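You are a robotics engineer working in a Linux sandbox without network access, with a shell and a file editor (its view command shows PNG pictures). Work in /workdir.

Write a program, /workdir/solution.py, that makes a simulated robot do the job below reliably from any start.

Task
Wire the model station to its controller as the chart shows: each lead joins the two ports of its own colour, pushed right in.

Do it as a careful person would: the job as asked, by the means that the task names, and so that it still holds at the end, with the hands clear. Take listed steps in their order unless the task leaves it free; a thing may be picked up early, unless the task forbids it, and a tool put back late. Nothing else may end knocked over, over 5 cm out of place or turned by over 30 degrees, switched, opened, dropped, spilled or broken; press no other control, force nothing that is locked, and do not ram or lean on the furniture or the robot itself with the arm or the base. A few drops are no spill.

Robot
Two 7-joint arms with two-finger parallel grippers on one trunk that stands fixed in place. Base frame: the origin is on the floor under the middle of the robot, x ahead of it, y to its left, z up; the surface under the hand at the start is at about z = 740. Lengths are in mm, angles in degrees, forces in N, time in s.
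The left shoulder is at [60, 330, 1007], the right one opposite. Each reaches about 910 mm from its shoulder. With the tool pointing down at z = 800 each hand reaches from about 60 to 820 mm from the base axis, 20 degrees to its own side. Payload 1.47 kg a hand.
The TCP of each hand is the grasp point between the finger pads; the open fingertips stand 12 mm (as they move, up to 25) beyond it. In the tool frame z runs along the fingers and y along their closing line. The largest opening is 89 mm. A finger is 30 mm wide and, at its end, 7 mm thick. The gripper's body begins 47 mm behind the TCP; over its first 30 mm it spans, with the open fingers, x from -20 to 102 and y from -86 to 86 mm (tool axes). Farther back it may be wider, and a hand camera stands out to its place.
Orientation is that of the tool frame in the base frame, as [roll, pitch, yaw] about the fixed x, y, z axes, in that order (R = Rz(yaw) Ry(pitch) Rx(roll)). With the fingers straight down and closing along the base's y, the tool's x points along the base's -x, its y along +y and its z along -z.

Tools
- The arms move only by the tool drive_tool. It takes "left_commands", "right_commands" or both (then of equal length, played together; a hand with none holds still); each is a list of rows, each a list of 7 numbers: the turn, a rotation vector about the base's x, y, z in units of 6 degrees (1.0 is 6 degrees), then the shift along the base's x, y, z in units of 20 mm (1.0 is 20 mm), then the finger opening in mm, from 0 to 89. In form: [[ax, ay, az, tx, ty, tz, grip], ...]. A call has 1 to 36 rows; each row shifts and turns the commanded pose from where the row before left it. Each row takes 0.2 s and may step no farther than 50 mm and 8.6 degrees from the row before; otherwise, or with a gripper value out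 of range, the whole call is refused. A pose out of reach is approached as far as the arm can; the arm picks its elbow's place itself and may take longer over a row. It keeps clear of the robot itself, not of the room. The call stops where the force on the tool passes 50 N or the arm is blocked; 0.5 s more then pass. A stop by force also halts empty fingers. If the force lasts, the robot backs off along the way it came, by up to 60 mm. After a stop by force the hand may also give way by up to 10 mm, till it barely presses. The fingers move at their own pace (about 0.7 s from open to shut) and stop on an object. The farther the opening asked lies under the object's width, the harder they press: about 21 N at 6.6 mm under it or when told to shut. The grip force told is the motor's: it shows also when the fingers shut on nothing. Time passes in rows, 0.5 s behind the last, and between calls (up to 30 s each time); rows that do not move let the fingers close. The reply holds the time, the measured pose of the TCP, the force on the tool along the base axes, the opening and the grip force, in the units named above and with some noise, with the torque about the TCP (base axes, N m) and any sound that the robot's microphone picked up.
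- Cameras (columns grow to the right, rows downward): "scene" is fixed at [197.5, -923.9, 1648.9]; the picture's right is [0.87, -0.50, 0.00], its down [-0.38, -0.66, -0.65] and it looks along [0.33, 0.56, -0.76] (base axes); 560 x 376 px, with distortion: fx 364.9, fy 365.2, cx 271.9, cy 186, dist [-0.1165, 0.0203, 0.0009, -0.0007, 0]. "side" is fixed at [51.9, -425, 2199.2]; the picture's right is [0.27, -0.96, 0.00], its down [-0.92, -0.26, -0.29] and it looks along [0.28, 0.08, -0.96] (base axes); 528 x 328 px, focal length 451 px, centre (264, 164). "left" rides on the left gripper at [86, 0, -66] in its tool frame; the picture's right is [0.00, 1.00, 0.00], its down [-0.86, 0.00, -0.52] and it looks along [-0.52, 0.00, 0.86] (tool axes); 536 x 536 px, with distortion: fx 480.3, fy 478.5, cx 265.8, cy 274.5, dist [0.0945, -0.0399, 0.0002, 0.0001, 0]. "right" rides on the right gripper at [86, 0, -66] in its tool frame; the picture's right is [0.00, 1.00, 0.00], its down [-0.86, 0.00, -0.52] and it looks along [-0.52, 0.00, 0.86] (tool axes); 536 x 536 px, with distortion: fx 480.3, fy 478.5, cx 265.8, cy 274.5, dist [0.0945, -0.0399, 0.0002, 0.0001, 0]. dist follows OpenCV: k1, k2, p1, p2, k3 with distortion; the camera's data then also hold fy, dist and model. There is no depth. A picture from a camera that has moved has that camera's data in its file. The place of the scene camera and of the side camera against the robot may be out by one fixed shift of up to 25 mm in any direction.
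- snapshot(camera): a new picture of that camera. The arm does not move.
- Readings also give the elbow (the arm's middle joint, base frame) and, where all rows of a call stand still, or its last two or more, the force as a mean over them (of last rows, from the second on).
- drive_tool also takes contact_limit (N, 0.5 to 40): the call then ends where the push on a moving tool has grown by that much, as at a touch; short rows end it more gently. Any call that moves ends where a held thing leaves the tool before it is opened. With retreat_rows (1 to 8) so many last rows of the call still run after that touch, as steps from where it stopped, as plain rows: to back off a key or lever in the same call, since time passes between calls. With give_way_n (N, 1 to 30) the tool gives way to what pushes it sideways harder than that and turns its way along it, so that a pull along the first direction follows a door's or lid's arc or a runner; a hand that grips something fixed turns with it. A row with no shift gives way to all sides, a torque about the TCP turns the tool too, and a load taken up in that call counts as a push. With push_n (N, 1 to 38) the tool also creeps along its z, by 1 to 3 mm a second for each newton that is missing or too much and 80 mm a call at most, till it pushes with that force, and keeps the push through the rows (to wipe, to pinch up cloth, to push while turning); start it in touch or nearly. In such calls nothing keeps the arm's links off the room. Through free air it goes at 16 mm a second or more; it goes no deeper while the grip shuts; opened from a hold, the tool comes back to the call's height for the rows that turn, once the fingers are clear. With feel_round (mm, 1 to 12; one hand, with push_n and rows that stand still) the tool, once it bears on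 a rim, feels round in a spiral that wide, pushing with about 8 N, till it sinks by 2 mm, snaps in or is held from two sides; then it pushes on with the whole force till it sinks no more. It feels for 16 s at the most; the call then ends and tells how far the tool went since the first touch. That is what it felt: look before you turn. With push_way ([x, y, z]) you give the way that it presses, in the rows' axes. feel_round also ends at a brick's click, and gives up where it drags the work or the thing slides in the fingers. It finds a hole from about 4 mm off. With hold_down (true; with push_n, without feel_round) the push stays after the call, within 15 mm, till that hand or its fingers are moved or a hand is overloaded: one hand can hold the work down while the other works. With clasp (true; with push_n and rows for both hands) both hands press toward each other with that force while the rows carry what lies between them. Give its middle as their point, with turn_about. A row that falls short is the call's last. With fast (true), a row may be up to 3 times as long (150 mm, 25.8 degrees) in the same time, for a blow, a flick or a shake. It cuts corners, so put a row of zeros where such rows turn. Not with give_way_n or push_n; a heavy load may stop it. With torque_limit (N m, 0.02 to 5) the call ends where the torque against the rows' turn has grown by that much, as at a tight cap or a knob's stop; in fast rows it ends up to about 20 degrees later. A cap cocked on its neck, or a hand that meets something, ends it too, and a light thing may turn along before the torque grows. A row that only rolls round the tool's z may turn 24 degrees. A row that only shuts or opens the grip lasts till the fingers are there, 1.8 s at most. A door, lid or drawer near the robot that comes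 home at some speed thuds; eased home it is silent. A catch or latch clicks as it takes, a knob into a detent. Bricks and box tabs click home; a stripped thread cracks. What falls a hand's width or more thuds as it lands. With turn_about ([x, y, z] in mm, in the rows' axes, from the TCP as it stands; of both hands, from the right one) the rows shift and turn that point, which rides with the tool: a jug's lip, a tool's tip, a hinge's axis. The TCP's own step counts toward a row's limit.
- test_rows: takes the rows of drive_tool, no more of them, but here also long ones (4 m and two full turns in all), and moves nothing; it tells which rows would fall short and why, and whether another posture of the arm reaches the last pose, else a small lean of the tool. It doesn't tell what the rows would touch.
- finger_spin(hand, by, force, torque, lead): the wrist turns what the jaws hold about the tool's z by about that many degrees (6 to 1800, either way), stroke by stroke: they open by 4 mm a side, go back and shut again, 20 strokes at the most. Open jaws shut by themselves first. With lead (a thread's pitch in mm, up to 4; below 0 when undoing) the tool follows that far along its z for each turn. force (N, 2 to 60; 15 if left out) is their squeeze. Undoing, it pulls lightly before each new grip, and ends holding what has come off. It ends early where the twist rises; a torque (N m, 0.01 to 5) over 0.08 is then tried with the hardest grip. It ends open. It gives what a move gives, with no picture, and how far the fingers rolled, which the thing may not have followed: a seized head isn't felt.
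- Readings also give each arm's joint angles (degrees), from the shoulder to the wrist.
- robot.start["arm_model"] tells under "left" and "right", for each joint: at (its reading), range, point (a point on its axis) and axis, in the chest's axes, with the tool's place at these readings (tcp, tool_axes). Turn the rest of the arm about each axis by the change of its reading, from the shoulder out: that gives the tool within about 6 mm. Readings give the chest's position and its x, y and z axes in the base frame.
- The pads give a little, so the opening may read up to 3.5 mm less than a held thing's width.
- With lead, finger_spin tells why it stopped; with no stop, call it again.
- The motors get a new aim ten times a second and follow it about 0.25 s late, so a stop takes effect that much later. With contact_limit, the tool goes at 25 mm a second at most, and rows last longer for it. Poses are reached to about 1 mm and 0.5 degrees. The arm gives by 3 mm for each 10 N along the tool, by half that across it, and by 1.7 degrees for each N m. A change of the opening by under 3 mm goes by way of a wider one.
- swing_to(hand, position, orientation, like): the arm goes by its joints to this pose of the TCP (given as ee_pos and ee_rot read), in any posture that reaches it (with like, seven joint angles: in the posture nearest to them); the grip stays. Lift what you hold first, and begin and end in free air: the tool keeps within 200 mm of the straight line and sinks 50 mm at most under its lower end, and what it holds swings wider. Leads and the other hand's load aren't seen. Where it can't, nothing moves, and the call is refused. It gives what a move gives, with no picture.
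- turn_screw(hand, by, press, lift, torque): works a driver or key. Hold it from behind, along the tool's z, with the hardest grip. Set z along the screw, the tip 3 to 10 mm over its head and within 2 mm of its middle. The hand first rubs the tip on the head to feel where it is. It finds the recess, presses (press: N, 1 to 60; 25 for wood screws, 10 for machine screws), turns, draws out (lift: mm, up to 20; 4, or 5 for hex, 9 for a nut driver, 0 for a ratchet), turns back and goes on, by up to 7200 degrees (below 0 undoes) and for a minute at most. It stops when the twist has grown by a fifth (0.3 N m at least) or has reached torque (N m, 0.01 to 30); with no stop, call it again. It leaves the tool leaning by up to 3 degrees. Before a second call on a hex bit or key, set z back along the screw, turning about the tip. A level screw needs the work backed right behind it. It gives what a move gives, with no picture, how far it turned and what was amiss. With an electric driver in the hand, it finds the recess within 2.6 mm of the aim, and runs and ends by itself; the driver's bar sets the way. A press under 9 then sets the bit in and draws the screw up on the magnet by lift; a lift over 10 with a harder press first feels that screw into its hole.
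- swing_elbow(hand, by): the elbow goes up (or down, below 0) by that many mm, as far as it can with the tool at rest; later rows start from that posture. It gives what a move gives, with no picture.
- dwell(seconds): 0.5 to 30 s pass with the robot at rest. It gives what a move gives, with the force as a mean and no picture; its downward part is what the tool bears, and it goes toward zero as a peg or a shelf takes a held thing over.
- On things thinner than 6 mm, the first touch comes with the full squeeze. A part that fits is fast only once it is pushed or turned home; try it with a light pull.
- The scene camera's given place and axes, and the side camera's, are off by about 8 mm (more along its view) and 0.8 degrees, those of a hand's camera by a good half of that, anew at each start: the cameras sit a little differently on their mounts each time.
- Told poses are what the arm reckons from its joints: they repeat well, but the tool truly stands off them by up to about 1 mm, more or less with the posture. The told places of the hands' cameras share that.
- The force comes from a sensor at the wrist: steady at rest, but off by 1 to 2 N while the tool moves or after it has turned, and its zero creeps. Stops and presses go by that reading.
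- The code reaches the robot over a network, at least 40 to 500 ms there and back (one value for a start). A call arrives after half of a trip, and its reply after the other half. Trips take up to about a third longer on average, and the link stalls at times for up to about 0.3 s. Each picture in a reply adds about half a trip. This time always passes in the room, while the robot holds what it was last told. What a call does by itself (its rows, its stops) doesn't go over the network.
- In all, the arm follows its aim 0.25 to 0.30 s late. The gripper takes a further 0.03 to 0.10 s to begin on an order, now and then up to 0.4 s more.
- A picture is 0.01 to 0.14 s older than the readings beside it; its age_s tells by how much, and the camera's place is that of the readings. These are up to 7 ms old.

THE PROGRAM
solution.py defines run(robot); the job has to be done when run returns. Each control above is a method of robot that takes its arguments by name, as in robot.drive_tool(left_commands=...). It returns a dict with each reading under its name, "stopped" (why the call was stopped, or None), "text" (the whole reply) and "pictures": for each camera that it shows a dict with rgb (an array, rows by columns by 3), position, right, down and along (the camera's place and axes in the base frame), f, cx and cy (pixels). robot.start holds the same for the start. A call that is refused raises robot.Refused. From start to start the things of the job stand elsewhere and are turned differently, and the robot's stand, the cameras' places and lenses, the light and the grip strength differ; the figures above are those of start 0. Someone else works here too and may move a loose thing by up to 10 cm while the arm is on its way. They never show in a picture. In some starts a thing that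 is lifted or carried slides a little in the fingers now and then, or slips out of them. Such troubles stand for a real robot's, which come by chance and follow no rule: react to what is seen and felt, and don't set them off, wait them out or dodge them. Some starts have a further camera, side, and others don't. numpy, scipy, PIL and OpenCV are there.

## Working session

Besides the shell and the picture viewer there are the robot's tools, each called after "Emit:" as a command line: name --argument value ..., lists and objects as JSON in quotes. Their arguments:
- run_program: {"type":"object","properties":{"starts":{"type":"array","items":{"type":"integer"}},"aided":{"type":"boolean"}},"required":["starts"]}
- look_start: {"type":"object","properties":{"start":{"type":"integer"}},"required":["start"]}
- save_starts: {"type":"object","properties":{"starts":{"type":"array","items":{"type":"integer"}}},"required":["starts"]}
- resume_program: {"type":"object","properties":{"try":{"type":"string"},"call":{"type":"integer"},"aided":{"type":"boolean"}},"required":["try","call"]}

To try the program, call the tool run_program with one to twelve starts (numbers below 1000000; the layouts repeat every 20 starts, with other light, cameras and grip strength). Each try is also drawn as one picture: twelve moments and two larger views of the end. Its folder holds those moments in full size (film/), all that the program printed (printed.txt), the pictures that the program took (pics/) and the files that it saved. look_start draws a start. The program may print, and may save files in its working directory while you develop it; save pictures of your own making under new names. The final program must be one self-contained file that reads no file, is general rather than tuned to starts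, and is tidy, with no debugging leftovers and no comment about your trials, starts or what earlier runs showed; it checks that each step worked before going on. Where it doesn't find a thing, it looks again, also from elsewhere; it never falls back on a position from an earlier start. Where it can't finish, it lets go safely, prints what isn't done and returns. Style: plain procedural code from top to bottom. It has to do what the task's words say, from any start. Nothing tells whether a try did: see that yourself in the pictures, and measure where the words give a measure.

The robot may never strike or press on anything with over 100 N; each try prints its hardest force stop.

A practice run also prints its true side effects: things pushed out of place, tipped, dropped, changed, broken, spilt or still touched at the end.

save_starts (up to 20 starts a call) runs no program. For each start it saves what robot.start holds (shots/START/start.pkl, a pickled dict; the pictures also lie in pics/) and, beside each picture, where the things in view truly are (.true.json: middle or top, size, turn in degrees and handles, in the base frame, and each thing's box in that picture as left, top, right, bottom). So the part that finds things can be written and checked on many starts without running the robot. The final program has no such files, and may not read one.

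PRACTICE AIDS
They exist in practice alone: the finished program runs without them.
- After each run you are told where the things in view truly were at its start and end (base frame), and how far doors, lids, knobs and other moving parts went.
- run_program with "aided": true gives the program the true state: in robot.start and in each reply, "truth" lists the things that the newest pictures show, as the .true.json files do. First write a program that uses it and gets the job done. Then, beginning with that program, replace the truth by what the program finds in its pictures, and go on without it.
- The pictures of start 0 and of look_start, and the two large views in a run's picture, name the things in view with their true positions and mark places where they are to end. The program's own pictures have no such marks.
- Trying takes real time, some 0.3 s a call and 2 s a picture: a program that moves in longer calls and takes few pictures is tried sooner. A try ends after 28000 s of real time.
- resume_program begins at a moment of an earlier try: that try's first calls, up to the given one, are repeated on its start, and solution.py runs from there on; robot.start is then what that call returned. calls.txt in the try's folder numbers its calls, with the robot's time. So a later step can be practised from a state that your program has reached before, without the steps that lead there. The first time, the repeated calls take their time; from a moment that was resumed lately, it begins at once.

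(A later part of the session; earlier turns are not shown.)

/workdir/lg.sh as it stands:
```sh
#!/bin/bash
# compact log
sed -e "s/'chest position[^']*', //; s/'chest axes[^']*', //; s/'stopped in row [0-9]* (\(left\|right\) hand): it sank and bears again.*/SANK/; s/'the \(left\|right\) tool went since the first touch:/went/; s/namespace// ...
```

Emit:
run_program --starts '[1014,1015,1003,1009,141427,123464,227,228]'

```text
start 1014: the program ran to its end; ended at 2773 s after 1147 calls; force stops 0; side effects: none; picture: runs/025_start1014/film.png
truly, at the start (base frame, mm): yellow lead middle [628.0, 124.0, 743.0]; yellow plug middle [779.0, 123.0, 746.0], turned 79.0 degrees; yellow plug middle [772.0, 84.0, 746.0], turned 80.0 degrees; red lead middle [293.0, -60.0, 743.0]; red plug middle [233.0, 78.0, 746.0], turned -166.0 degrees; red plug middle [272.0, 87.0, 746.0], turned -166.0 degrees; blue lead middle [341.0, -70.0, 744.0]; blue plug middle [311.0, 78.0, 746.0], turned 180.0 degrees; blue plug middle [351.0, 78.0, 746.0], turned 180.0 degrees; white lead middle [402.0, -83.0, 742.0]; white plug middle [381.0, 66.0, 746.0], turned 176.0 degrees; white plug middle [421.0, 64.0, 746.0], turned 176.0 degrees; black lead middle [600.0, 329.0, 742.0]; black plug middle [750.0, 345.0, 746.0], turned 83.0 degrees; black plug middle [746.0, 305.0, 746.0], turned 83.0 degrees; green lead middle [758.0, 121.0, 743.0]
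truly, at the end (base frame, mm): yellow lead middle [401.0, -40.0, 764.0]; yellow plug middle [483.0, -151.0, 748.0], turned -108.0 degrees; red lead middle [427.0, -184.0, 781.0]; red plug middle [493.0, -358.0, 781.0], turned 85.0 degrees; red plug middle [505.0, 7.0, 781.0], turned 87.0 degrees; blue lead middle [425.0, -296.0, 771.0]; blue plug middle [487.0, -496.0, 781.0], turned 87.0 degrees; blue plug middle [497.0, -223.0, 781.0], turned 84.0 degrees; white lead middle [424.0, -326.0, 765.0]; white plug middle [485.0, -542.0, 781.0], turned 88.0 degrees; white plug middle [498.0, -176.0, 781.0], turned 89.0 degrees; black lead middle [397.0, -174.0, 767.0]; black plug middle [504.0, -39.0, 781.0], turned -95.0 degrees; black plug middle [493.0, -312.0, 781.0], turned 92.0 degrees; green lead middle [410.0, -239.0, 778.0]; green plug middle [490.0, -404.0, 781.0], turned 87.0 degrees
Not plugged in: yellow at the station

start 1015: the program ran to its end; ended at 1721 s after 664 calls; force stops 0; side effects: none; picture: runs/025_start1015/film.png
truly, at the start (base frame, mm): yellow lead middle [626.0, 54.0, 745.0]; yellow plug middle [733.0, 161.0, 746.0], turned 123.0 degrees; yellow plug middle [755.0, 128.0, 746.0], turned 123.0 degrees; red lead middle [266.0, -50.0, 743.0]; red plug middle [227.0, 96.0, 746.0], turned -177.0 degrees; red plug middle [267.0, 98.0, 746.0], turned -177.0 degrees; blue lead middle [345.0, -56.0, 743.0]; blue plug middle [304.0, 89.0, 746.0], turned -177.0 degrees; blue plug middle [344.0, 92.0, 746.0], turned -177.0 degrees; white lead middle [406.0, -59.0, 742.0]; white plug middle [378.0, 89.0, 746.0], turned 178.0 degrees; white plug middle [418.0, 88.0, 746.0], turned 178.0 degrees; black lead middle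 [632.0, 343.0, 742.0]; black plug middle [777.0, 386.0, 746.0], turned 94.0 degrees; black plug middle [780.0, 346.0, 746.0], turned 94.0 degrees; green lead middle [745.0, 197.0, 746.0]
truly, at the end (base frame, mm): yellow lead middle [419.0, -322.0, 770.0]; yellow plug middle [508.0, -157.0, 781.0], turned 88.0 degrees; yellow plug middle [501.0, -522.0, 781.0], turned -91.0 degrees; red lead middle [423.0, -251.0, 762.0]; red plug middle [504.0, -431.0, 781.0], turned -83.0 degrees; red plug middle [509.0, -65.0, 781.0], turned 87.0 degrees; blue lead middle [391.0, -424.0, 768.0]; blue plug middle [501.0, -568.0, 781.0], turned 87.0 degrees; blue plug middle [505.0, -295.0, 781.0], turned 86.0 degrees; white lead middle [434.0, -400.0, 761.0]; white plug middle [500.0, -614.0, 781.0], turned -92.0 degrees; white plug middle [507.0, -249.0, 781.0], turned 91.0 degrees; black lead middle [398.0, -249.0, 766.0]; black plug middle [504.0, -385.0, 781.0], turned -93.0 degrees; green lead middle [391.0, -325.0, 765.0]; green plug middle [507.0, -203.0, 781.0], turned -92.0 degrees
All six leads are plugged in.

start 1003: the program ran to its end; ended at 1965 s after 875 calls; force stops 0; side effects: none; picture: runs/025_start1003/film.png
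truly, at the start (base frame, mm): yellow lead middle [687.0, 57.0, 742.0]; yellow plug middle [834.0, 91.0, 746.0], turned 90.0 degrees; yellow plug middle [834.0, 51.0, 746.0], turned 90.0 degrees; red lead middle [233.0, -94.0, 742.0]; blue lead middle [356.0, -64.0, 743.0]; blue plug middle [308.0, 79.0, 746.0], turned -174.0 degrees; blue plug middle [348.0, 84.0, 746.0], turned -174.0 degrees; white lead middle [417.0, -101.0, 742.0]; white plug middle [388.0, 47.0, 746.0], turned 178.0 degrees; white plug middle [428.0, 46.0, 746.0], turned 178.0 degrees; black lead middle [583.0, 307.0, 742.0]; black plug middle [733.0, 328.0, 746.0], turned 85.0 degrees; black plug middle [730.0, 288.0, 746.0], turned 85.0 degrees; green lead middle [753.0, 125.0, 744.0]; green plug middle [902.0, 151.0, 746.0], turned 87.0 degrees; green plug middle [900.0, 112.0, 746.0], turned 87.0 degrees
truly, at the end (base frame, mm): yellow lead middle [404.0, -330.0, 763.0]; yellow plug middle [505.0, -526.0, 781.0], turned -92.0 degrees; yellow plug middle [514.0, -160.0, 781.0], turned 92.0 degrees; red lead middle [425.0, -252.0, 767.0]; red plug middle [508.0, -434.0, 781.0], turned 84.0 degrees; red plug middle [515.0, -68.0, 781.0], turned 87.0 degrees; blue lead middle [452.0, -401.0, 761.0]; blue plug middle [504.0, -572.0, 781.0], turned -92.0 degrees; blue plug middle [511.0, -298.0, 781.0], turned 88.0 degrees; white lead middle [456.0, -341.0, 751.0]; white plug middle [447.0, -526.0, 749.0], turned 100.0 degrees; white plug middle [511.0, -252.0, 781.0], turned 88.0 degrees; black lead middle [410.0, -233.0, 758.0]; black plug middle [514.0, -114.0, 781.0], turned -95.0 degrees; black plug middle [509.0, -388.0, 781.0], turned -93.0 degrees; green lead middle [390.0,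 -325.0, 765.0]
Not plugged in: white at the station

start 1009: the program ran to its end; ended at 2166 s after 954 calls; force stops 0; side effects: none; picture: runs/025_start1009/film.png
truly, at the start (base frame, mm): yellow lead middle [702.0, -7.0, 742.0]; yellow plug middle [852.0, -23.0, 746.0], turned 71.0 degrees; yellow plug middle [839.0, -61.0, 746.0], turned 71.0 degrees; red lead middle [249.0, -192.0, 742.0]; red plug middle [217.0, -45.0, 746.0], turned 180.0 degrees; red plug middle [257.0, -45.0, 746.0], turned 180.0 degrees; blue lead middle [344.0, -170.0, 742.0]; blue plug middle [311.0, -22.0, 746.0], turned 179.0 degrees; blue plug middle [351.0, -22.0, 746.0], turned 180.0 degrees; white lead middle [452.0, -159.0, 746.0]; white plug middle [390.0, -21.0, 746.0], turned -168.0 degrees; white plug middle [429.0, -13.0, 746.0], turned -168.0 degrees; black lead middle [681.0, 203.0, 743.0]; black plug middle [818.0, 264.0, 746.0], turned 102.0 degrees; black plug middle [827.0, 225.0, 746.0], turned 102.0 degrees; green lead middle [740.0, 213.0, 743.0]
truly, at the end (base frame, mm): yellow lead middle [419.0, -442.0, 762.0]; yellow plug middle [492.0, -619.0, 780.0], turned 89.0 degrees; yellow plug middle [509.0, -253.0, 781.0], turned 99.0 degrees; red lead middle [397.0, -336.0, 756.0]; red plug middle [498.0, -527.0, 781.0], turned 43.0 degrees; red plug middle [512.0, -161.0, 781.0], turned 87.0 degrees; blue lead middle [392.0, -499.0, 755.0]; blue plug middle [493.0, -665.0, 781.0], turned -90.0 degrees; blue plug middle [504.0, -391.0, 781.0], turned 92.0 degrees; white lead middle [407.0, -503.0, 760.0]; white plug middle [493.0, -711.0, 781.0], turned 88.0 degrees; white plug middle [506.0, -345.0, 781.0], turned 88.0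 degrees; black lead middle [412.0, -336.0, 759.0]; black plug middle [510.0, -208.0, 781.0], turned 89.0 degrees; black plug middle [500.0, -481.0, 781.0], turned -94.0 degrees; green lead middle [419.0, -421.0, 755.0]
Not plugged in: yellow at the station

start 141427: the program ran to its end; ended at 990 s after 468 calls; force stops 0; side effects: none; picture: runs/025_start141427/film.png
truly, at the start (base frame, mm): yellow lead middle [726.0, -16.0, 742.0]; yellow plug middle [845.0, 76.0, 746.0], turned 115.0 degrees; yellow plug middle [862.0, 40.0, 746.0], turned 115.0 degrees; red lead middle [296.0, -197.0, 744.0]; red plug middle [236.0, -59.0, 746.0], turned -165.0 degrees; red plug middle [274.0, -48.0, 746.0], turned -165.0 degrees; blue lead middle [327.0, -188.0, 743.0]; blue plug middle [310.0, -38.0, 746.0], turned 178.0 degrees; blue plug middle [350.0, -39.0, 746.0], turned 178.0 degrees; white lead middle [380.0, -123.0, 743.0]; white plug middle [434.0, 18.0, 746.0], turned 150.0 degrees; white plug middle [469.0, -1.0, 746.0], turned 150.0 degrees; black lead middle [592.0, 175.0, 742.0]; black plug middle [735.0, 223.0, 746.0], turned 96.0 degrees; black plug middle [739.0, 184.0, 746.0], turned 96.0 degrees; green lead middle [688.0, 153.0, 743.0]
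truly, at the end (base frame, mm): yellow lead middle [430.0, -412.0, 772.0]; yellow plug middle [510.0, -234.0, 781.0], turned -92.0 degrees; yellow plug middle [514.0, -600.0, 781.0], turned -95.0 degrees; red lead middle [441.0, -343.0, 767.0]; red plug middle [513.0, -508.0, 781.0], turned -73.0 degrees; red plug middle [509.0, -143.0, 781.0], turned 89.0 degrees; blue lead middle [451.0, -445.0, 760.0]; blue plug middle [514.0, -646.0, 781.0], turned -75.0 degrees; blue plug middle [511.0, -372.0, 781.0], turned 91.0 degrees; white lead middle [445.0, -476.0, 771.0]; white plug middle [511.0, -326.0, 781.0], turned 92.0 degrees; white plug middle [514.0, -692.0, 781.0], turned -91.0 degrees; black lead middle [406.0, -326.0, 759.0]; black plug middle [509.0, -188.0, 781.0], turned -94.0 degrees; black plug middle [512.0, -462.0, 781.0], turned 96.0 degrees; green lead middle [403.0, -421.0, 756.0]
All six leads are plugged in.

start 123464: the program ran to its end; ended at 920 s after 467 calls; force stops 0; side effects: none; picture: runs/025_start123464/film.png
truly, at the start (base frame, mm): yellow lead middle [583.0, -10.0, 743.0]; yellow plug middle [734.0, -18.0, 746.0], turned 74.0 degrees; yellow plug middle [723.0, -57.0, 746.0], turned 74.0 degrees; red lead middle [320.0, -125.0, 745.0]; blue lead middle [341.0, -134.0, 744.0]; blue plug middle [308.0, 13.0, 746.0], turned -180.0 degrees; blue plug middle [348.0, 14.0, 746.0], turned -180.0 degrees; white lead middle [417.0, -150.0, 742.0]; white plug middle [389.0, -1.0, 746.0], turned 178.0 degrees; white plug middle [429.0, -2.0, 746.0], turned 178.0 degrees; black lead middle [692.0, 265.0, 742.0]; black plug middle [842.0, 282.0, 746.0], turned 84.0 degrees; black plug middle [838.0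, 242.0, 746.0], turned 84.0 degrees; green lead middle [670.0, 58.0, 743.0]; green plug middle [790.0, 147.0, 746.0], turned 118.0 degrees; green plug middle [809.0, 112.0, 746.0], turned 118.0 degrees
truly, at the end (base frame, mm): yellow lead middle [387.0, -398.0, 763.0]; yellow plug middle [493.0, -584.0, 781.0], turned -83.0 degrees; yellow plug middle [496.0, -218.0, 781.0], turned 89.0 degrees; red lead middle [424.0, -315.0, 763.0]; red plug middle [494.0, -492.0, 781.0], turned 88.0 degrees; blue lead middle [396.0, -472.0, 756.0]; blue plug middle [492.0, -630.0, 781.0], turned -88.0 degrees; blue plug middle [495.0, -356.0, 781.0], turned 91.0 degrees; white lead middle [403.0, -466.0, 755.0]; white plug middle [492.0, -676.0, 781.0], turned 84.0 degrees; white plug middle [496.0, -310.0, 781.0], turned 90.0 degrees; black lead middle [393.0, -317.0, 764.0]; black plug middle [494.0, -446.0, 781.0], turned 88.0 degrees; black plug middle [497.0, -172.0, 781.0], turned 88.0 degrees; green lead middle [374.0, -392.0, 767.0]; green plug middle [493.0, -538.0, 780.0], turned -74.0 degrees
All six leads are plugged in.

start 227: the program ran to its end; ended at 923 s after 438 calls; force stops 0; side effects: none; picture: runs/025_start227/film.png
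truly, at the start (base frame, mm): yellow lead middle [726.0, -16.0, 742.0]; yellow plug middle [845.0, 75.0, 746.0], turned 115.0 degrees; yellow plug middle [862.0, 39.0, 746.0], turned 115.0 degrees; red lead middle [296.0, -197.0, 744.0]; red plug middle [236.0, -59.0, 746.0], turned -165.0 degrees; red plug middle [274.0, -48.0, 746.0], turned -165.0 degrees; blue lead middle [327.0, -188.0, 743.0]; blue plug middle [310.0, -38.0, 746.0], turned 178.0 degrees; blue plug middle [350.0, -39.0, 746.0], turned 178.0 degrees; white lead middle [380.0, -123.0, 743.0]; white plug middle [434.0, 18.0, 746.0], turned 150.0 degrees; white plug middle [469.0, -2.0, 746.0], turned 150.0 degrees; black lead middle [592.0, 175.0, 742.0]; black plug middle [735.0, 223.0, 746.0], turned 96.0 degrees; black plug middle [739.0, 183.0, 746.0], turned 96.0 degrees; green lead middle [688.0, 152.0, 743.0]
truly, at the end (base frame, mm): yellow lead middle [428.0, -418.0, 758.0]; yellow plug middle [509.0, -235.0, 781.0], turned -91.0 degrees; yellow plug middle [513.0, -600.0, 781.0], turned 90.0 degrees; red lead middle [450.0, -349.0, 763.0]; red plug middle [512.0, -508.0, 781.0], turned -79.0 degrees; red plug middle [508.0, -143.0, 781.0], turned 90.0 degrees; blue lead middle [452.0, -484.0, 764.0]; blue plug middle [511.0, -373.0, 781.0], turned 90.0 degrees; blue plug middle [514.0, -646.0, 781.0], turned -91.0 degrees; white lead middle [449.0, -479.0, 765.0]; white plug middle [514.0, -692.0, 781.0], turned 91.0 degrees; white plug middle [510.0, -326.0, 781.0], turned 91.0 degrees; black lead middle [404.0, -325.0, 759.0]; black plug middle [511.0, -462.0, 781.0], turned -87.0 degrees; black plug middle [510.0, -188.0, 781.0], turned 89.0 degrees; green lead middle [398.0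, -405.0, 771.0]
All six leads are plugged in.

start 228: the program ran to its end; ended at 1020 s after 450 calls; force stops 0; side effects: none; picture: runs/025_start228/film.png
truly, at the start (base frame, mm): yellow lead middle [624.0, 76.0, 744.0]; yellow plug middle [763.0, 19.0, 746.0], turned 60.0 degrees; yellow plug middle [744.0, -15.0, 746.0], turned 60.0 degrees; red lead middle [230.0, -235.0, 742.0]; red plug middle [216.0, -85.0, 746.0], turned 173.0 degrees; red plug middle [256.0, -89.0, 746.0], turned 173.0 degrees; blue lead middle [336.0, -240.0, 744.0]; blue plug middle [303.0, -94.0, 746.0], turned -178.0 degrees; blue plug middle [342.0, -92.0, 746.0], turned -178.0 degrees; white lead middle [399.0, -181.0, 742.0]; white plug middle [387.0, -30.0, 746.0], turned 171.0 degrees; white plug middle [426.0, -36.0, 746.0], turned 171.0 degrees; black lead middle [585.0, 73.0, 744.0]; black plug middle [727.0, 123.0, 746.0], turned 99.0 degrees; black plug middle [734.0, 84.0, 746.0], turned 99.0 degrees; green lead middle [686.0, 69.0, 744.0]
truly, at the end (base frame, mm): yellow lead middle [423.0, -486.0, 772.0]; yellow plug middle [500.0, -305.0, 781.0], turned 90.0 degrees; yellow plug middle [508.0, -671.0, 781.0], turned 92.0 degrees; red lead middle [401.0, -399.0, 764.0]; red plug middle [506.0, -579.0, 781.0], turned 89.0 degrees; red plug middle [497.0, -213.0, 781.0], turned 91.0 degrees; blue lead middle [395.0, -576.0, 770.0]; blue plug middle [509.0, -717.0, 781.0], turned 89.0 degrees; blue plug middle [502.0, -443.0, 781.0], turned 90.0 degrees; white lead middle [444.0, -558.0, 767.0]; white plug middle [510.0, -763.0, 781.0], turned -89.0 degrees; white plug middle [502.0, -397.0, 781.0], turned 92.0 degrees; black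 lead middle [381.0, -401.0, 768.0]; black plug middle [499.0, -259.0, 781.0], turned -91.0 degrees; black plug middle [505.0, -533.0, 781.0], turned -89.0 degrees; green lead middle [424.0, -469.0, 763.0]
All six leads are plugged in.
```

```bash
cd /workdir
grep -c "devlog" solution.py; ./lg.sh runs/025_start1009 190 | grep -nE "DROP|===|feel|press|pull|heard|empty|review|dragged|END" | grep -v "^.*>> drive_tool \[\"stopped" | sed -n '1,200p' | awk -F'[:|]' '$2>=560' | cut -d: -f2- | cut -c1-170 | head -70
```

```text
1
568|1246 feel short 2.2 [21.8 -1.1 -0.5] 0.1 True  [5.5, -0.5, 0.9]  it sank and bears again, or is held fro [-0.2 -0.3 -0.3]
569|1247 pull gave 0.2 [ 7.6 -0.4 -3.5] 11.9
589|1293 === round yellow 2
605|1336 feel short 0.8 [23.1 -1.2 -0.5] 0.8 True  [5.8, -0.7, 0.6]  it sank and bears again, or is held fro [-0.9 -0.2 -0.6]
606|1337 pull gave 0.2 [ 7.6 -0.7 -4.6] 12.4
626|1382 === round yellow 0
652|1443 === round yellow 1
678|1490 === round yellow 2
720|1590 === round yellow 3
743|1648 feel short 3.5 [20.8  8.4  5.4] 0.4 False  [13.8, 8.2, 5.7]  the held thing left the tool; the comma [ 0.2 -0.3 -0.2]
749|1653 press False 18 went 9.4 [-16.7   4.9   7.3]
769|1699 === round yellow 4
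785|1738 === round yellow 5
801|1787 === round yellow 6
817|1833 === round yellow 7
827|1855 === round yellow 8
847|1902 === round yellow 9
863|1948 === round yellow 10
879|1989 === round yellow 11
899|2036 === round yellow 12
915|2081 === round yellow 13
925|2104 === round yellow 14
937|2125 review False 0.0 22
945|2144 review False 0.0 23
953|2162 review False 0.0 23
953|2162 END 11 {'red': 0, 'black': 0, 'yellow': 15, 'green': 0, 'white': 0, 'blue': 0}
```

```bash
cd /workdir && ./lg.sh runs/025_start1009 250 | awk -F'|' '$1>=720 && $1<=765'; ls runs/025_start1009/s7[2-6]*.png | tr '\n' ' '
```

```text
720|1590 search right [('yellow', 1, [(376, -176, -78, 0.88, 1)])]
720|1590 === round yellow 3
720|1590 plan ('station', 'yellow') [ 376.5 -176.5  746. ] -78.0 (hand='right', start=282.0, end=-2.1576321402803273, side=1)
722|1593 close [([375.5, -176.5], -79.0, 0.88, 1, 30, 0)]
724|1599 down [0.1 1.1 0.9] 30 1
725|1600 shut 11.9 [-0.2  0.   0. ]
733|1620 carried [ 0.1 -0.1 -0.3] 2.0
739|1633 carried [-1.3 -0.3 -0.3] 0.6
740|1633 port offset [0.6 0.5 0. ]
742|1637 ready [ 0.   0.3 -0.5] 11.9
743|1648 feel short 3.5 [20.8  8.4  5.4] 0.4 False  [13.8, 8.2, 5.7]  the held thing left the tool; the comma [ 0.2 -0.3 -0.2]
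749|1653 press False 18 went 9.4 [-16.7   4.9   7.3]
750|1654 eased went 9.2 [-0.2  0.4 -0.3]
755|1660 search right []
758|1666 search left []
761|1672 search right []
763|1676 search right []
runs/025_start1009/s720.png runs/025_start1009/s722.png runs/025_start1009/s740.png runs/025_start1009/s755.png runs/025_start1009/s758.png runs/025_start1009/s761.png runs/025_start1009/s763.png runs/025_start1009/s766.png runs/025_start1009/s769.png 
```

```bash
cd /workdir && for s in 1003 1014; do echo == $s; ./lg.sh runs/025_start$s 200 | grep -E "DROP|===|heard: (th|pop)|empty|review True|dragged|END|down|shut|touch|pinched|shifted|by plug" | grep -vE "down \[.*\] 30 0|shut 1[12]\." | awk '/DROP/{f=1} f' | cut -c1-125 | head -48; done
```

```text
== 1003
121|256 DROP ('station', 'white')
138|283 === round white 0
138|283 by plug [ 446.5 -526.5  746. ] None None
148|304 === round white 1
148|304 by plug [ 446.5 -527.   746. ] None None
158|324 === round white 2
158|324 by plug [ 447. -526.  746.] None None
174|368 === round white 3
174|368 by plug [ 446.5 -527.   746. ] None None
184|393 === round white 4
184|393 by plug [ 446.5 -527.   746. ] None None
186|398 === round red 0
239|517 === round black 0
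245|533 touch [-0.2  0.1  0.3] 24
247|535 pinched 2.4 [-0.3 -0.1  1.1]
270|593 === round black 1
313|680 DROP ('station', 'black')
336|732 === round black 0
347|757 touch [ 0.7 -1.1  3.1] 24
349|760 pinched 0.0 [-0.1 -0.6  3.2]
361|783 touch [ 0.4 -0.3  0.1] 14
363|785 pinched 2.9 [ 0.3 -0.6  1.5]
366|792 shifted [ 415.1 -125.4  814.6] 2.4 [ 415.2 -126.   815. ]
388|845 === round black 1
395|863 touch [-0.5  1.   0. ] 24
397|866 pinched 1.6 [-0.5  1.1  1.3]
403|883 shifted [275.8  17.7 816. ] 1.6 [261.7  59.6 815. ]
412|898 === round black 2
441|958 === round green 0
447|972 touch [-0.1  0.1  0.3] 24
449|974 pinched 2.9 [-0.1 -0.1  1.1]
471|1033 === round green 1
531|1153 === round yellow 0
537|1168 touch [-0.1 -0.2  0.1] 24
539|1170 pinched 2.4 [-0.1  0.   1.1]
561|1227 === round yellow 1
575|1256 DROP ('controller', 'yellow')
599|1315 === round yellow 2
642|1408 === round yellow 0
649|1427 touch [-0.8  0.5  0.1] 24
651|1430 pinched 2.4 [-0.8  0.7  1.2]
654|1437 shifted [ 352.9 -184.2  814.4] 2.4 [ 353.1 -183.8  815. ]
675|1487 === round yellow 1
682|1507 touch [ 0.  -0.1  0.2] 24
684|1509 pinched 2.4 [-0.3  0.1  1.2]
690|1528 shifted [422.8  84.4 815.2] 2.4 [422.6  83.9 815. ]
697|1540 === round yellow 2
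701|1551 down [1.  1.2 0.7] 20 1
== 1014
198|434 DROP ('station', 'white')
215|463 === round white 0
215|463 by plug [ 438.5 -543.   746. ] None None
221|479 touch [-0.6 -1.2  0.4] 14
223|481 pinched 1.6 [-0.1 -1.   1.2]
226|491 shifted [ 271.5 -434.2  814.4] 1.6 [ 271.3 -434.8  815. ]
240|523 === round white 1
244|528 by plug [ 347.  -493.5  746. ] ('right', -14.0, array([ 336.6, -495.9,  768.1]), array([ 336.6, -495.9,  768.1]), 20)
248|539 touch [ 0.3  0.8 -0.4] 20
250|541 pinched 12.4 [0.2 0.8 0.4]
253|549 shifted [ 371.8 -438.2  815.6] 12.4 [ 371.2 -438.4  815. ]
267|576 === round white 2
290|624 === round black 0
296|640 touch [-0.8  0.3  0.3] 24
298|642 pinched 2.5 [-0.6  0.3  1.4]
320|701 === round black 1
360|792 DROP ('station', 'black')
380|832 === round black 0
382|838 by plug [681.  435.5 746. ] ('left', 360.0, array([570. , 430.5, 765. ]), array([624. , 430.5, 765. ]), 20) None
401|894 === round black 1
403|900 by plug [624. 434. 746.] None None
425|967 === round black 2
432|987 touch [ 0.2 -0.2  0.5] 24
434|990 pinched 2.8 [0.1 0.1 1. ]
436|996 shifted [ 361.8 -137.4  814. ] 2.5 [ 361.8 -137.8  815. ]
457|1048 === round black 3
457|1048 by plug [ 446.5 -262.   746. ] None None
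463|1062 touch [0.1 0.6 0.4] 24
465|1064 pinched 2.5 [-0.   0.3  1.4]
471|1084 shifted [290.3 135.4 814.4] 2.5 [291.3 134.8 815. ]
477|1096 === round black 4
481|1106 down [1.2 0.5 0.1] 20 1
506|1171 === round yellow 0
512|1186 touch [0.9 0.1 0.4] 24
514|1188 pinched 1.9 [0.6 0.3 1.1]
535|1249 === round yellow 1
549|1279 DROP ('controller', 'yellow')
562|1302 === round green 0
568|1313 touch [ 1.1 -0.4  0.5] 24
570|1316 pinched 2.5 [ 0.9 -0.3  1. ]
592|1375 === round green 1
657|1538 === round yellow 2
696|1639 === round yellow 0
703|1659 touch [ 0.2 -0.7  0.5] 24
705|1661 pinched 2.5 [ 0.2 -0.8  1.3]
707|1668 shifted [ 323.3 -105.9  815.2] 2.5 [ 322.9 -106.4  815. ]
728|1719 === round yellow 1
735|1739 touch [-0.7 -0.3  0.2] 24
```

```bash
cd /workdir && ls && wc -l parts/*
```

```text
__pycache__
build.py
cam.py
chk.py
dev.py
dev_cfg.py
devlog.py
ed.py
endviews.py
final_v1.py
final_v2.py
lg.sh
lib0.py
mont.py
off.py
parts
parts_v2
parts_v3
parts_v4
parts_v5
parts_v7
parts_v8
pics
ports.pkl
probe1.py
runs
shots
solution.py
start0
t_a.py
t_b.py
t_c.py
t_col.py
t_col2.py
t_d.py
t_e.py
t_f.py
t_fing.py
t_g.py
t_h.py
t_held.py
t_i.py
t_ik.py
t_j.py
t_k.py
t_l.py
t_leads.py
t_m.py
t_mount.py
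t_n.py
t_o.py
t_p.py
t_ports.py
t_prof.py
t_q.py
t_r.py
t_s.py
t_t.py
t_tint.py
truth.py
v
   68 parts/a_head.py
  190 parts/b_move.py
  107 parts/c_cam.py
  168 parts/d_ports.py
  224 parts/e_leads.py
  189 parts/f_look.py
  483 parts/g_act.py
   55 parts/h_run.py
 1484 total
```

```bash
cd /workdir && cat parts/a_head.py parts/b_move.py parts/c_cam.py
```

```text
"""Wire a model station to its controller: six leads, twelve plugs, each into the port of its colour."""
from contextlib import suppress
from itertools import product
from types import SimpleNamespace

import cv2
import numpy as np
from scipy import fft, ndimage
from scipy.optimize import linear_sum_assignment
from scipy.sparse.csgraph import dijkstra
from scipy.spatial.distance import cdist
from scipy.spatial.transform import Rotation

HANDS = ("right", "left")
COLOURS = ("red", "black", "yellow", "green", "white", "blue")
TABLE_Z = 740.0
TRAVEL_Z = TABLE_Z + 140
UP = np.array([0.0, 0.0, 1.0])


# ---------------------------------------------------------------- geometry

def turn(axis, degrees):
    return Rotation.from_euler(axis, degrees, degrees=True).as_matrix()


def way(heading):
    """Level unit vector with this heading."""
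    return np.array([np.cos(np.radians(heading)), np.sin(np.radians(heading)), 0.0])


def heading_of(vector):
    return float(np.degrees(np.arctan2(vector[1], vector[0])))


def wrap(degrees):
    return (degrees + 180) % 360 - 180


def at_height(place, height):
    return np.array([place[0], place[1], height])


def tool_axes(heading, tilt=0.0, roll=0.0):
    """Fingers down, camera looking along the heading; tilt swings the fingers toward the heading, roll across it."""
    return turn("z", heading) @ turn("x", roll) @ turn("y", -tilt) @ np.diag([-1.0, 1.0, -1.0])


def robust_fit(misfit, values):
    """Values that make the misfits small, with little weight on misfits well over one."""
    values = np.array(values, float)
    for step in range(12):
        off = misfit(values)
        if step % 6 == 0:
            slope = np.array([misfit(values + nudge) - off for nudge in 0.01 * np.eye(len(values))]).T / 0.01
        weighted = slope.T / np.sqrt(1 + (off / 1.5) ** 2)
        values -= np.linalg.solve(weighted @ slope + 1e-6 * np.eye(len(values)), weighted @ off)
    return values


def correlate(layers, kernels):
    """Every square kernel slid over every layer; the layers wrap round at their borders."""
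    height, width = layers.shape[-2:]
    shape = (fft.next_fast_len(height, True), fft.next_fast_len(width, True))
    spectra = fft.rfft2(layers, shape)[None] * np.conj(fft.rfft2(kernels, shape))[:, None]
    half = kernels.shape[-1] // 2
    return np.roll(fft.irfft2(spectra, shape), (half, half), (2, 3))[..., :height, :width]

# ---------------------------------------------------------------- arms

SIDE = {"right": 1, "left": -1}
OPEN = 89.0


def command(rig, control, **arguments):
    reply = getattr(rig.robot, control)(**arguments)
    rig.now.update(reply)
    return reply


def heard(rig, sound):
    """Whether the microphone picked up this sound during the last call."""
    return any(line.startswith("heard") and sound in line for line in rig.now["text"].splitlines())


def position_of(rig, hand):
    return np.array(rig.now[hand + "_ee_pos"], float)


def axes_of(rig, hand):
    return turn("xyz", rig.now[hand + "_ee_rot"])


def force_on(rig, hand):
    return np.array(rig.now[hand + "_ft_force"], float)


def width_of(rig, hand):
    return rig.now[hand + "_width"]


def shoulder_of(rig, hand):
    return np.array(rig.model[hand]["point"][0])


def arm_pose(rig, hand, angles):
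    """The TCP and the tool's axes at these joint angles, and how they change with each angle."""
    model = rig.model[hand]
    pivots, spindles = np.array(model["point"]), np.array(model["axis"])
    turns = Rotation.from_rotvec(spindles * (angles - model["at"])[:, None], degrees=True).as_matrix()
    axes, origin = np.array(rig.now["chest axes"]).T, np.array(rig.now["chest position"])
    for joint in range(7):
        pivot = pivots[joint].copy()
        pivots[joint], spindles[joint] = origin + axes @ pivot, axes @ spindles[joint]
        axes = axes @ turns[joint]
        origin = pivots[joint] - axes @ pivot
    position = origin + axes @ model["tcp"]
    slope = np.radians(np.hstack([np.cross(spindles, position - pivots), 200 * spindles]).T)
    return position, axes @ np.array(model["tool_axes"]).T, slope


def reach_for(rig, hand, position, wanted, angles, locked):
    """Joint angles for a pose, found from a guess while one joint stays as it is; None if there are none."""
    free = np.arange(7) != locked
    angles = np.array(angles, float)
    for _ in range(30):
        reached, axes, slope = arm_pose(rig, hand, angles)
        off = np.append(position - reached, 200 * Rotation.from_matrix(wanted @ axes.T).as_rotvec())
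        if np.linalg.norm(off) < 0.5:
            return angles
        change = np.linalg.solve(slope[:, free].T @ slope[:, free] + 0.001 * np.eye(6), slope[:, free].T @ off)
        angles[free] += change * min(1, 15 / np.abs(change).max())
    return None


def posture(rig, hand, position, heading, tilt=0.0):
    """Easy joint angles for a pose and their strain, or None. Headings a full turn apart wind the wrist differently.
    The elbow stays upright unless it has to lean to keep the last joint off its stop."""
    model = rig.model[hand]
    low, high = np.array(model["range"]).T
    low[3] = max(low[3], 25)
    bearing = heading_of(position - shoulder_of(rig, hand))
    spin = SIDE[hand] * (bearing - heading + 180)
    if abs(spin) > high[6] + 30:
        return None
    wanted = tool_axes(heading, tilt)
    angles = reach_for(rig, hand, position, wanted, [SIDE[hand] * bearing, 0, 0, 110, 0, 60, spin], 2)
    lean = 0.0 if angles is None else angles[6] - np.clip(angles[6], low[6] + 12, high[6] - 12)
    if lean:
        ahead = 1 if angles[1] > 0 else -1
        twist = ahead * np.degrees(np.arctan2(1.5 * lean, abs(angles[1])))
        guess = angles + [twist, ahead * abs(lean), -twist, 0, lean, 0, -lean]
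        angles = reach_for(rig, hand, position, wanted, guess, 6)
    if angles is None or (angles < low + 5).any() or (angles > high - 5).any():
        return None
    excess = (angles - np.clip(angles, low + 18, high - 18))[:6]
    return SimpleNamespace(angles=angles, strain=3 * (abs(lean) + np.abs(excess).sum()))


def windings(heading):
    return [wrap(heading) + turns for turns in (-360, 0, 360)]


def winding_of(rig, hand):
    """The tool's heading, wound as the wrist is now."""
    bearing = heading_of(position_of(rig, hand) - shoulder_of(rig, hand))
    rough = bearing + 180 - SIDE[hand] * rig.now[hand + "_joint angles"][6]
    return rough + wrap(heading_of(-axes_of(rig, hand)[:, 0]) - rough)


def easiest_winding(rig, hand, position, heading, tilt=0.0):
    """The winding of a heading that this hand takes most easily from where it is, or None."""
    spin = rig.now[hand + "_joint angles"][6]
    options = [(posture(rig, hand, position, wound, tilt), wound) for wound in windings(heading)]
    options = [(found.strain + 0.2 * abs(found.angles[6] - spin), wound) for found, wound in options if found]
    return min(options)[1] if options else None


def drive(rig, hand, position, axes=None, opening=None, step=25.0, **options):
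    """Move the tool in a straight line; tells whether it got there without a stop."""
    if opening is not None:
        rig.opening[hand] = float(opening)
    shift = position - position_of(rig, hand)
    spin = np.zeros(3) if axes is None else Rotation.from_matrix(axes @ axes_of(rig, hand).T).as_rotvec(degrees=True)
    count = int(min(36, 1 + max(np.linalg.norm(shift) / step, np.linalg.norm(spin) / 6)))
    row = [*(spin / count / 6).tolist(), *(shift / count / 20).tolist(), rig.opening[hand]]
    return not command(rig, "drive_tool", **{hand + "_commands": [row] * count}, **options)["stopped"]


def keep_still(rig, hand, rows=1, opening=None, **options):
    if opening is not None:
        rig.opening[hand] = float(opening)
    return command(rig, "drive_tool", **{hand + "_commands": [[0.0] * 6 + [rig.opening[hand]]] * rows}, **options)


def draw(rig, hand, position, turned=0.0, limit=4):
    """Move a hand that holds a lead, leg by leg and as far as the arm goes, and turn it by so much on the way.
    Stops as soon as the cable drags on something; tells whether it stayed slack."""
    start, axes, slack = position_of(rig, hand), axes_of(rig, hand), force_on(rig, hand)
    legs = 1 + int(max(np.linalg.norm(position - start) / 75, abs(turned) / 30))
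    for share in np.arange(1, legs + 1) / legs:
        point, wanted = start + share * (position - start), turn("z", share * turned) @ axes
        if not drive(rig, hand, point, wanted, step=5, contact_limit=limit):
            return False
        if np.linalg.norm(force_on(rig, hand) - slack) > limit:
            return False
        if np.linalg.norm(position_of(rig, hand) - point) > 8 or np.linalg.norm(axes_of(rig, hand) - wanted) > 0.1:
            note("fell short", position_of(rig, hand) - point, np.linalg.norm(axes_of(rig, hand) - wanted))  # dev
            break
    return True


def rise(rig, hand, height):
    position = position_of(rig, hand)
    if position[2] < height - 15:
        drive(rig, hand, at_height(position, height))


def swing_like(rig, hand, position, axes, angles):
    orientation = Rotation.from_matrix(axes).as_euler("xyz", degrees=True)
    command(rig, "swing_to", hand=hand, position=position.tolist(), orientation=orientation.tolist(),
            like=angles.tolist())
    return np.linalg.norm(position_of(rig, hand) - position) < 10


def swing(rig, hand, position, heading, tilt=0.0):
    """Swing through free air to a pose with this winding, in two halves if need be; tells whether it got there."""
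    found = posture(rig, hand, position, heading, tilt)
    if not found:
        return False
    mirrored = wrap(found.angles * [1, -1, 1, 1, 1, 1, 1] + [180, 0, 180, 0, 0, 0, 0])
    twins = [found.angles] + [mirrored] * bool(np.abs(mirrored[:3]).max() < 140)
    twins.sort(key=lambda angles: np.abs(angles - rig.now[hand + "_joint angles"]).sum())
    for angles, in_halves in product(twins, (False, True)):
        with suppress(rig.robot.Refused):
            if in_halves:
                halfway = (angles + rig.now[hand + "_joint angles"]) / 2
                middle, axes, _ = arm_pose(rig, hand, halfway)
                middle[2] = max(middle[2], position[2], position_of(rig, hand)[2])
                swing_like(rig, hand, middle, axes, halfway)
            return swing_like(rig, hand, position, tool_axes(heading, tilt), angles)
    return False


def park(rig, hand):
    """Put an arm away, high up at its own side."""
    place = np.array([250.0, -560.0 * SIDE[hand], TABLE_Z + 340])
    if np.linalg.norm(position_of(rig, hand) - place) > 20:
        rise(rig, hand, TRAVEL_Z)
        swing(rig, hand, place, 30 if hand == "right" else 120)


def take_turn(rig, hand):
    """Make room for one arm to work."""
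    park(rig, "left" if hand == "right" else "right")
    rise(rig, hand, TRAVEL_Z)



# ---------------------------------------------------------------- cameras

def make_view(picture, error=np.zeros(6)):
    """A picture with its camera; error is the mount's shift (mm) and turn (degrees) in camera axes."""
    axes = np.array([picture["right"], picture["down"], picture["along"]], float).T
    axes = Rotation.from_matrix(axes).as_matrix()
    return SimpleNamespace(
        picture=picture, rgb=picture["rgb"],
        place=np.array(picture["position"], float) + axes @ error[:3],
        axes=axes @ Rotation.from_rotvec(error[3:], degrees=True).as_matrix(),
        focal=np.array([picture["f"], picture.get("fy", picture["f"])]),
        centre=np.array([picture["cx"], picture["cy"]]),
        dist=np.array(picture.get("dist", np.zeros(5)), float))


def project(view, points):
    """Pixels of points in the base frame; points far outside the view land outside the picture."""
    local = (np.asarray(points, float) - view.place) @ view.axes
    flat = np.clip(local[..., :2] / np.maximum(local[..., 2:], 1e-3), -0.9, 0.9)
    x, y = flat[..., 0], flat[..., 1]
    k1, k2, p1, p2, k3 = view.dist
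    r2 = x * x + y * y
    gain = 1 + r2 * (k1 + r2 * (k2 + r2 * k3))
    bent = np.stack([x * gain + 2 * p1 * x * y + p2 * (r2 + 2 * x * x),
                     y * gain + 2 * p2 * x * y + p1 * (r2 + 2 * y * y)], -1)
    return bent * view.focal + view.centre


def sight(view, pixel):
    """Direction in the base frame in which a pixel looks."""
    lens = np.array([[view.focal[0], 0, view.centre[0]], [0, view.focal[1], view.centre[1]], [0, 0, 1]])
    flat = cv2.undistortPoints(np.array(pixel, float).reshape(1, 1, 2), lens, view.dist).ravel()
    return view.axes @ np.append(flat, 1.0)


def meet(view, pixel, point, normal):
    """Where a pixel's line of sight meets a plane."""
    ray = sight(view, pixel)
    return view.place + ray * ((point - view.place) @ normal) / (ray @ normal)


def sample(image, pixels, outside=0.0):
    """Interpolated values of an image at an array of pixels."""
    pixels = np.asarray(pixels, np.float32)
    grid = pixels.reshape(pixels.shape[0], -1, 2)
    values = cv2.remap(np.asarray(image, np.float32), grid, None, cv2.INTER_LINEAR, borderValue=(outside,) * 4)
    return values.reshape(pixels.shape[:-1] + image.shape[2:])


def log_colour(rgb, blur=0.6):
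    return np.log(cv2.GaussianBlur(rgb.astype(np.float32), (0, 0), blur) + 8.0)


def in_tool_frame(picture, position, axes):
    """The same picture with its camera given in the tool's frame."""
    local = {name: axes.T @ np.array(picture[name]) for name in ("right", "down", "along")}
    return {**picture, **local, "position": axes.T @ (np.array(picture["position"]) - position)}


def finger_outline(opening):
    """Points on three straight edges of each open finger, and points just off the finger beside them."""
    steps = np.linspace(0, 1, 9)[:, None]
    points = []
    for side in (-1, 1):
        pad = side * opening / 2
        for first, last, outward in (
                ([10, pad, 11.2], [-10, pad, 11.2], [0, 0, 1]),
                ([-14.5, pad, 6], [-14.5, pad, -9], [-1, 0, 0]),
                ([15, pad + side * 3.0, 11.6], [15, pad + side * 5.5, 11.6], [0, 0, 1])):
            edge = np.array(first) + steps * (np.array(last) - np.array(first))
            along = (edge[-1] - edge[0]) / np.linalg.norm(edge[-1] - edge[0])
            points.append(np.stack([edge, edge + along, edge + outward], 1))
    return np.concatenate(points)


def find_fingers(mount, images, opening):
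    """Where the edges of the open fingers show: their points in the tool frame, pixels and normals."""
    bright = log_colour(np.percentile(images, 75, axis=0), 0.7).mean(2)
    outline = finger_outline(opening)
    view = make_view(mount)
    pixels = project(view, outline)
    normals = (pixels[:, 1] - pixels[:, 0])[:, ::-1] * [1, -1]
    normals *= np.sign(((pixels[:, 2] - pixels[:, 0]) * normals).sum(1, keepdims=True))
    normals /= np.linalg.norm(normals, axis=1, keepdims=True)
    shift = np.zeros(3)
    for reach, step, gap in ((14, 1.0, 4.0), (1.5, 0.25, 1.5)):
        span = np.arange(-reach, reach + 0.01, step)
        shifts = shift + np.stack(np.meshgrid(span, span, span), -1).reshape(-1, 3)
        pixels = project(view, outline[:, 0] - shifts[:, None])
        inner = sample(bright, pixels - gap * normals, 9.0)
        contrast = np.clip(sample(bright, pixels + gap * normals) - inner, 0, 0.7)
        shift = shifts[contrast.sum(1).argmax()]
    pixels = project(view, outline[:, 0] - shift)
    offsets = np.arange(-4, 4.01, 0.25)
    profile = np.exp(sample(bright, pixels[:, None] + offsets[:, None] * normals[:, None]))
    rise = np.maximum(np.gradient(profile, axis=1), 0) ** 3
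    clear = profile[:, -3:].mean(1) > 1.4 * profile[:, :3].mean(1)
    found = pixels + normals * ((rise @ offsets) / (rise.sum(1) + 1e-9))[:, None]
    return SimpleNamespace(mount=mount, points=outline[clear, 0], pixels=found[clear], normals=normals[clear])


def finger_misfit(fingers, error):
    """How badly a mount error explains the fingers' edges, with a pull toward small errors."""
    off = ((project(make_view(fingers.mount, error), fingers.points) - fingers.pixels) * fingers.normals).sum(1)
    return np.concatenate([off / 1.0, error[:3] / 6.0, error[3:] / 0.3])
```

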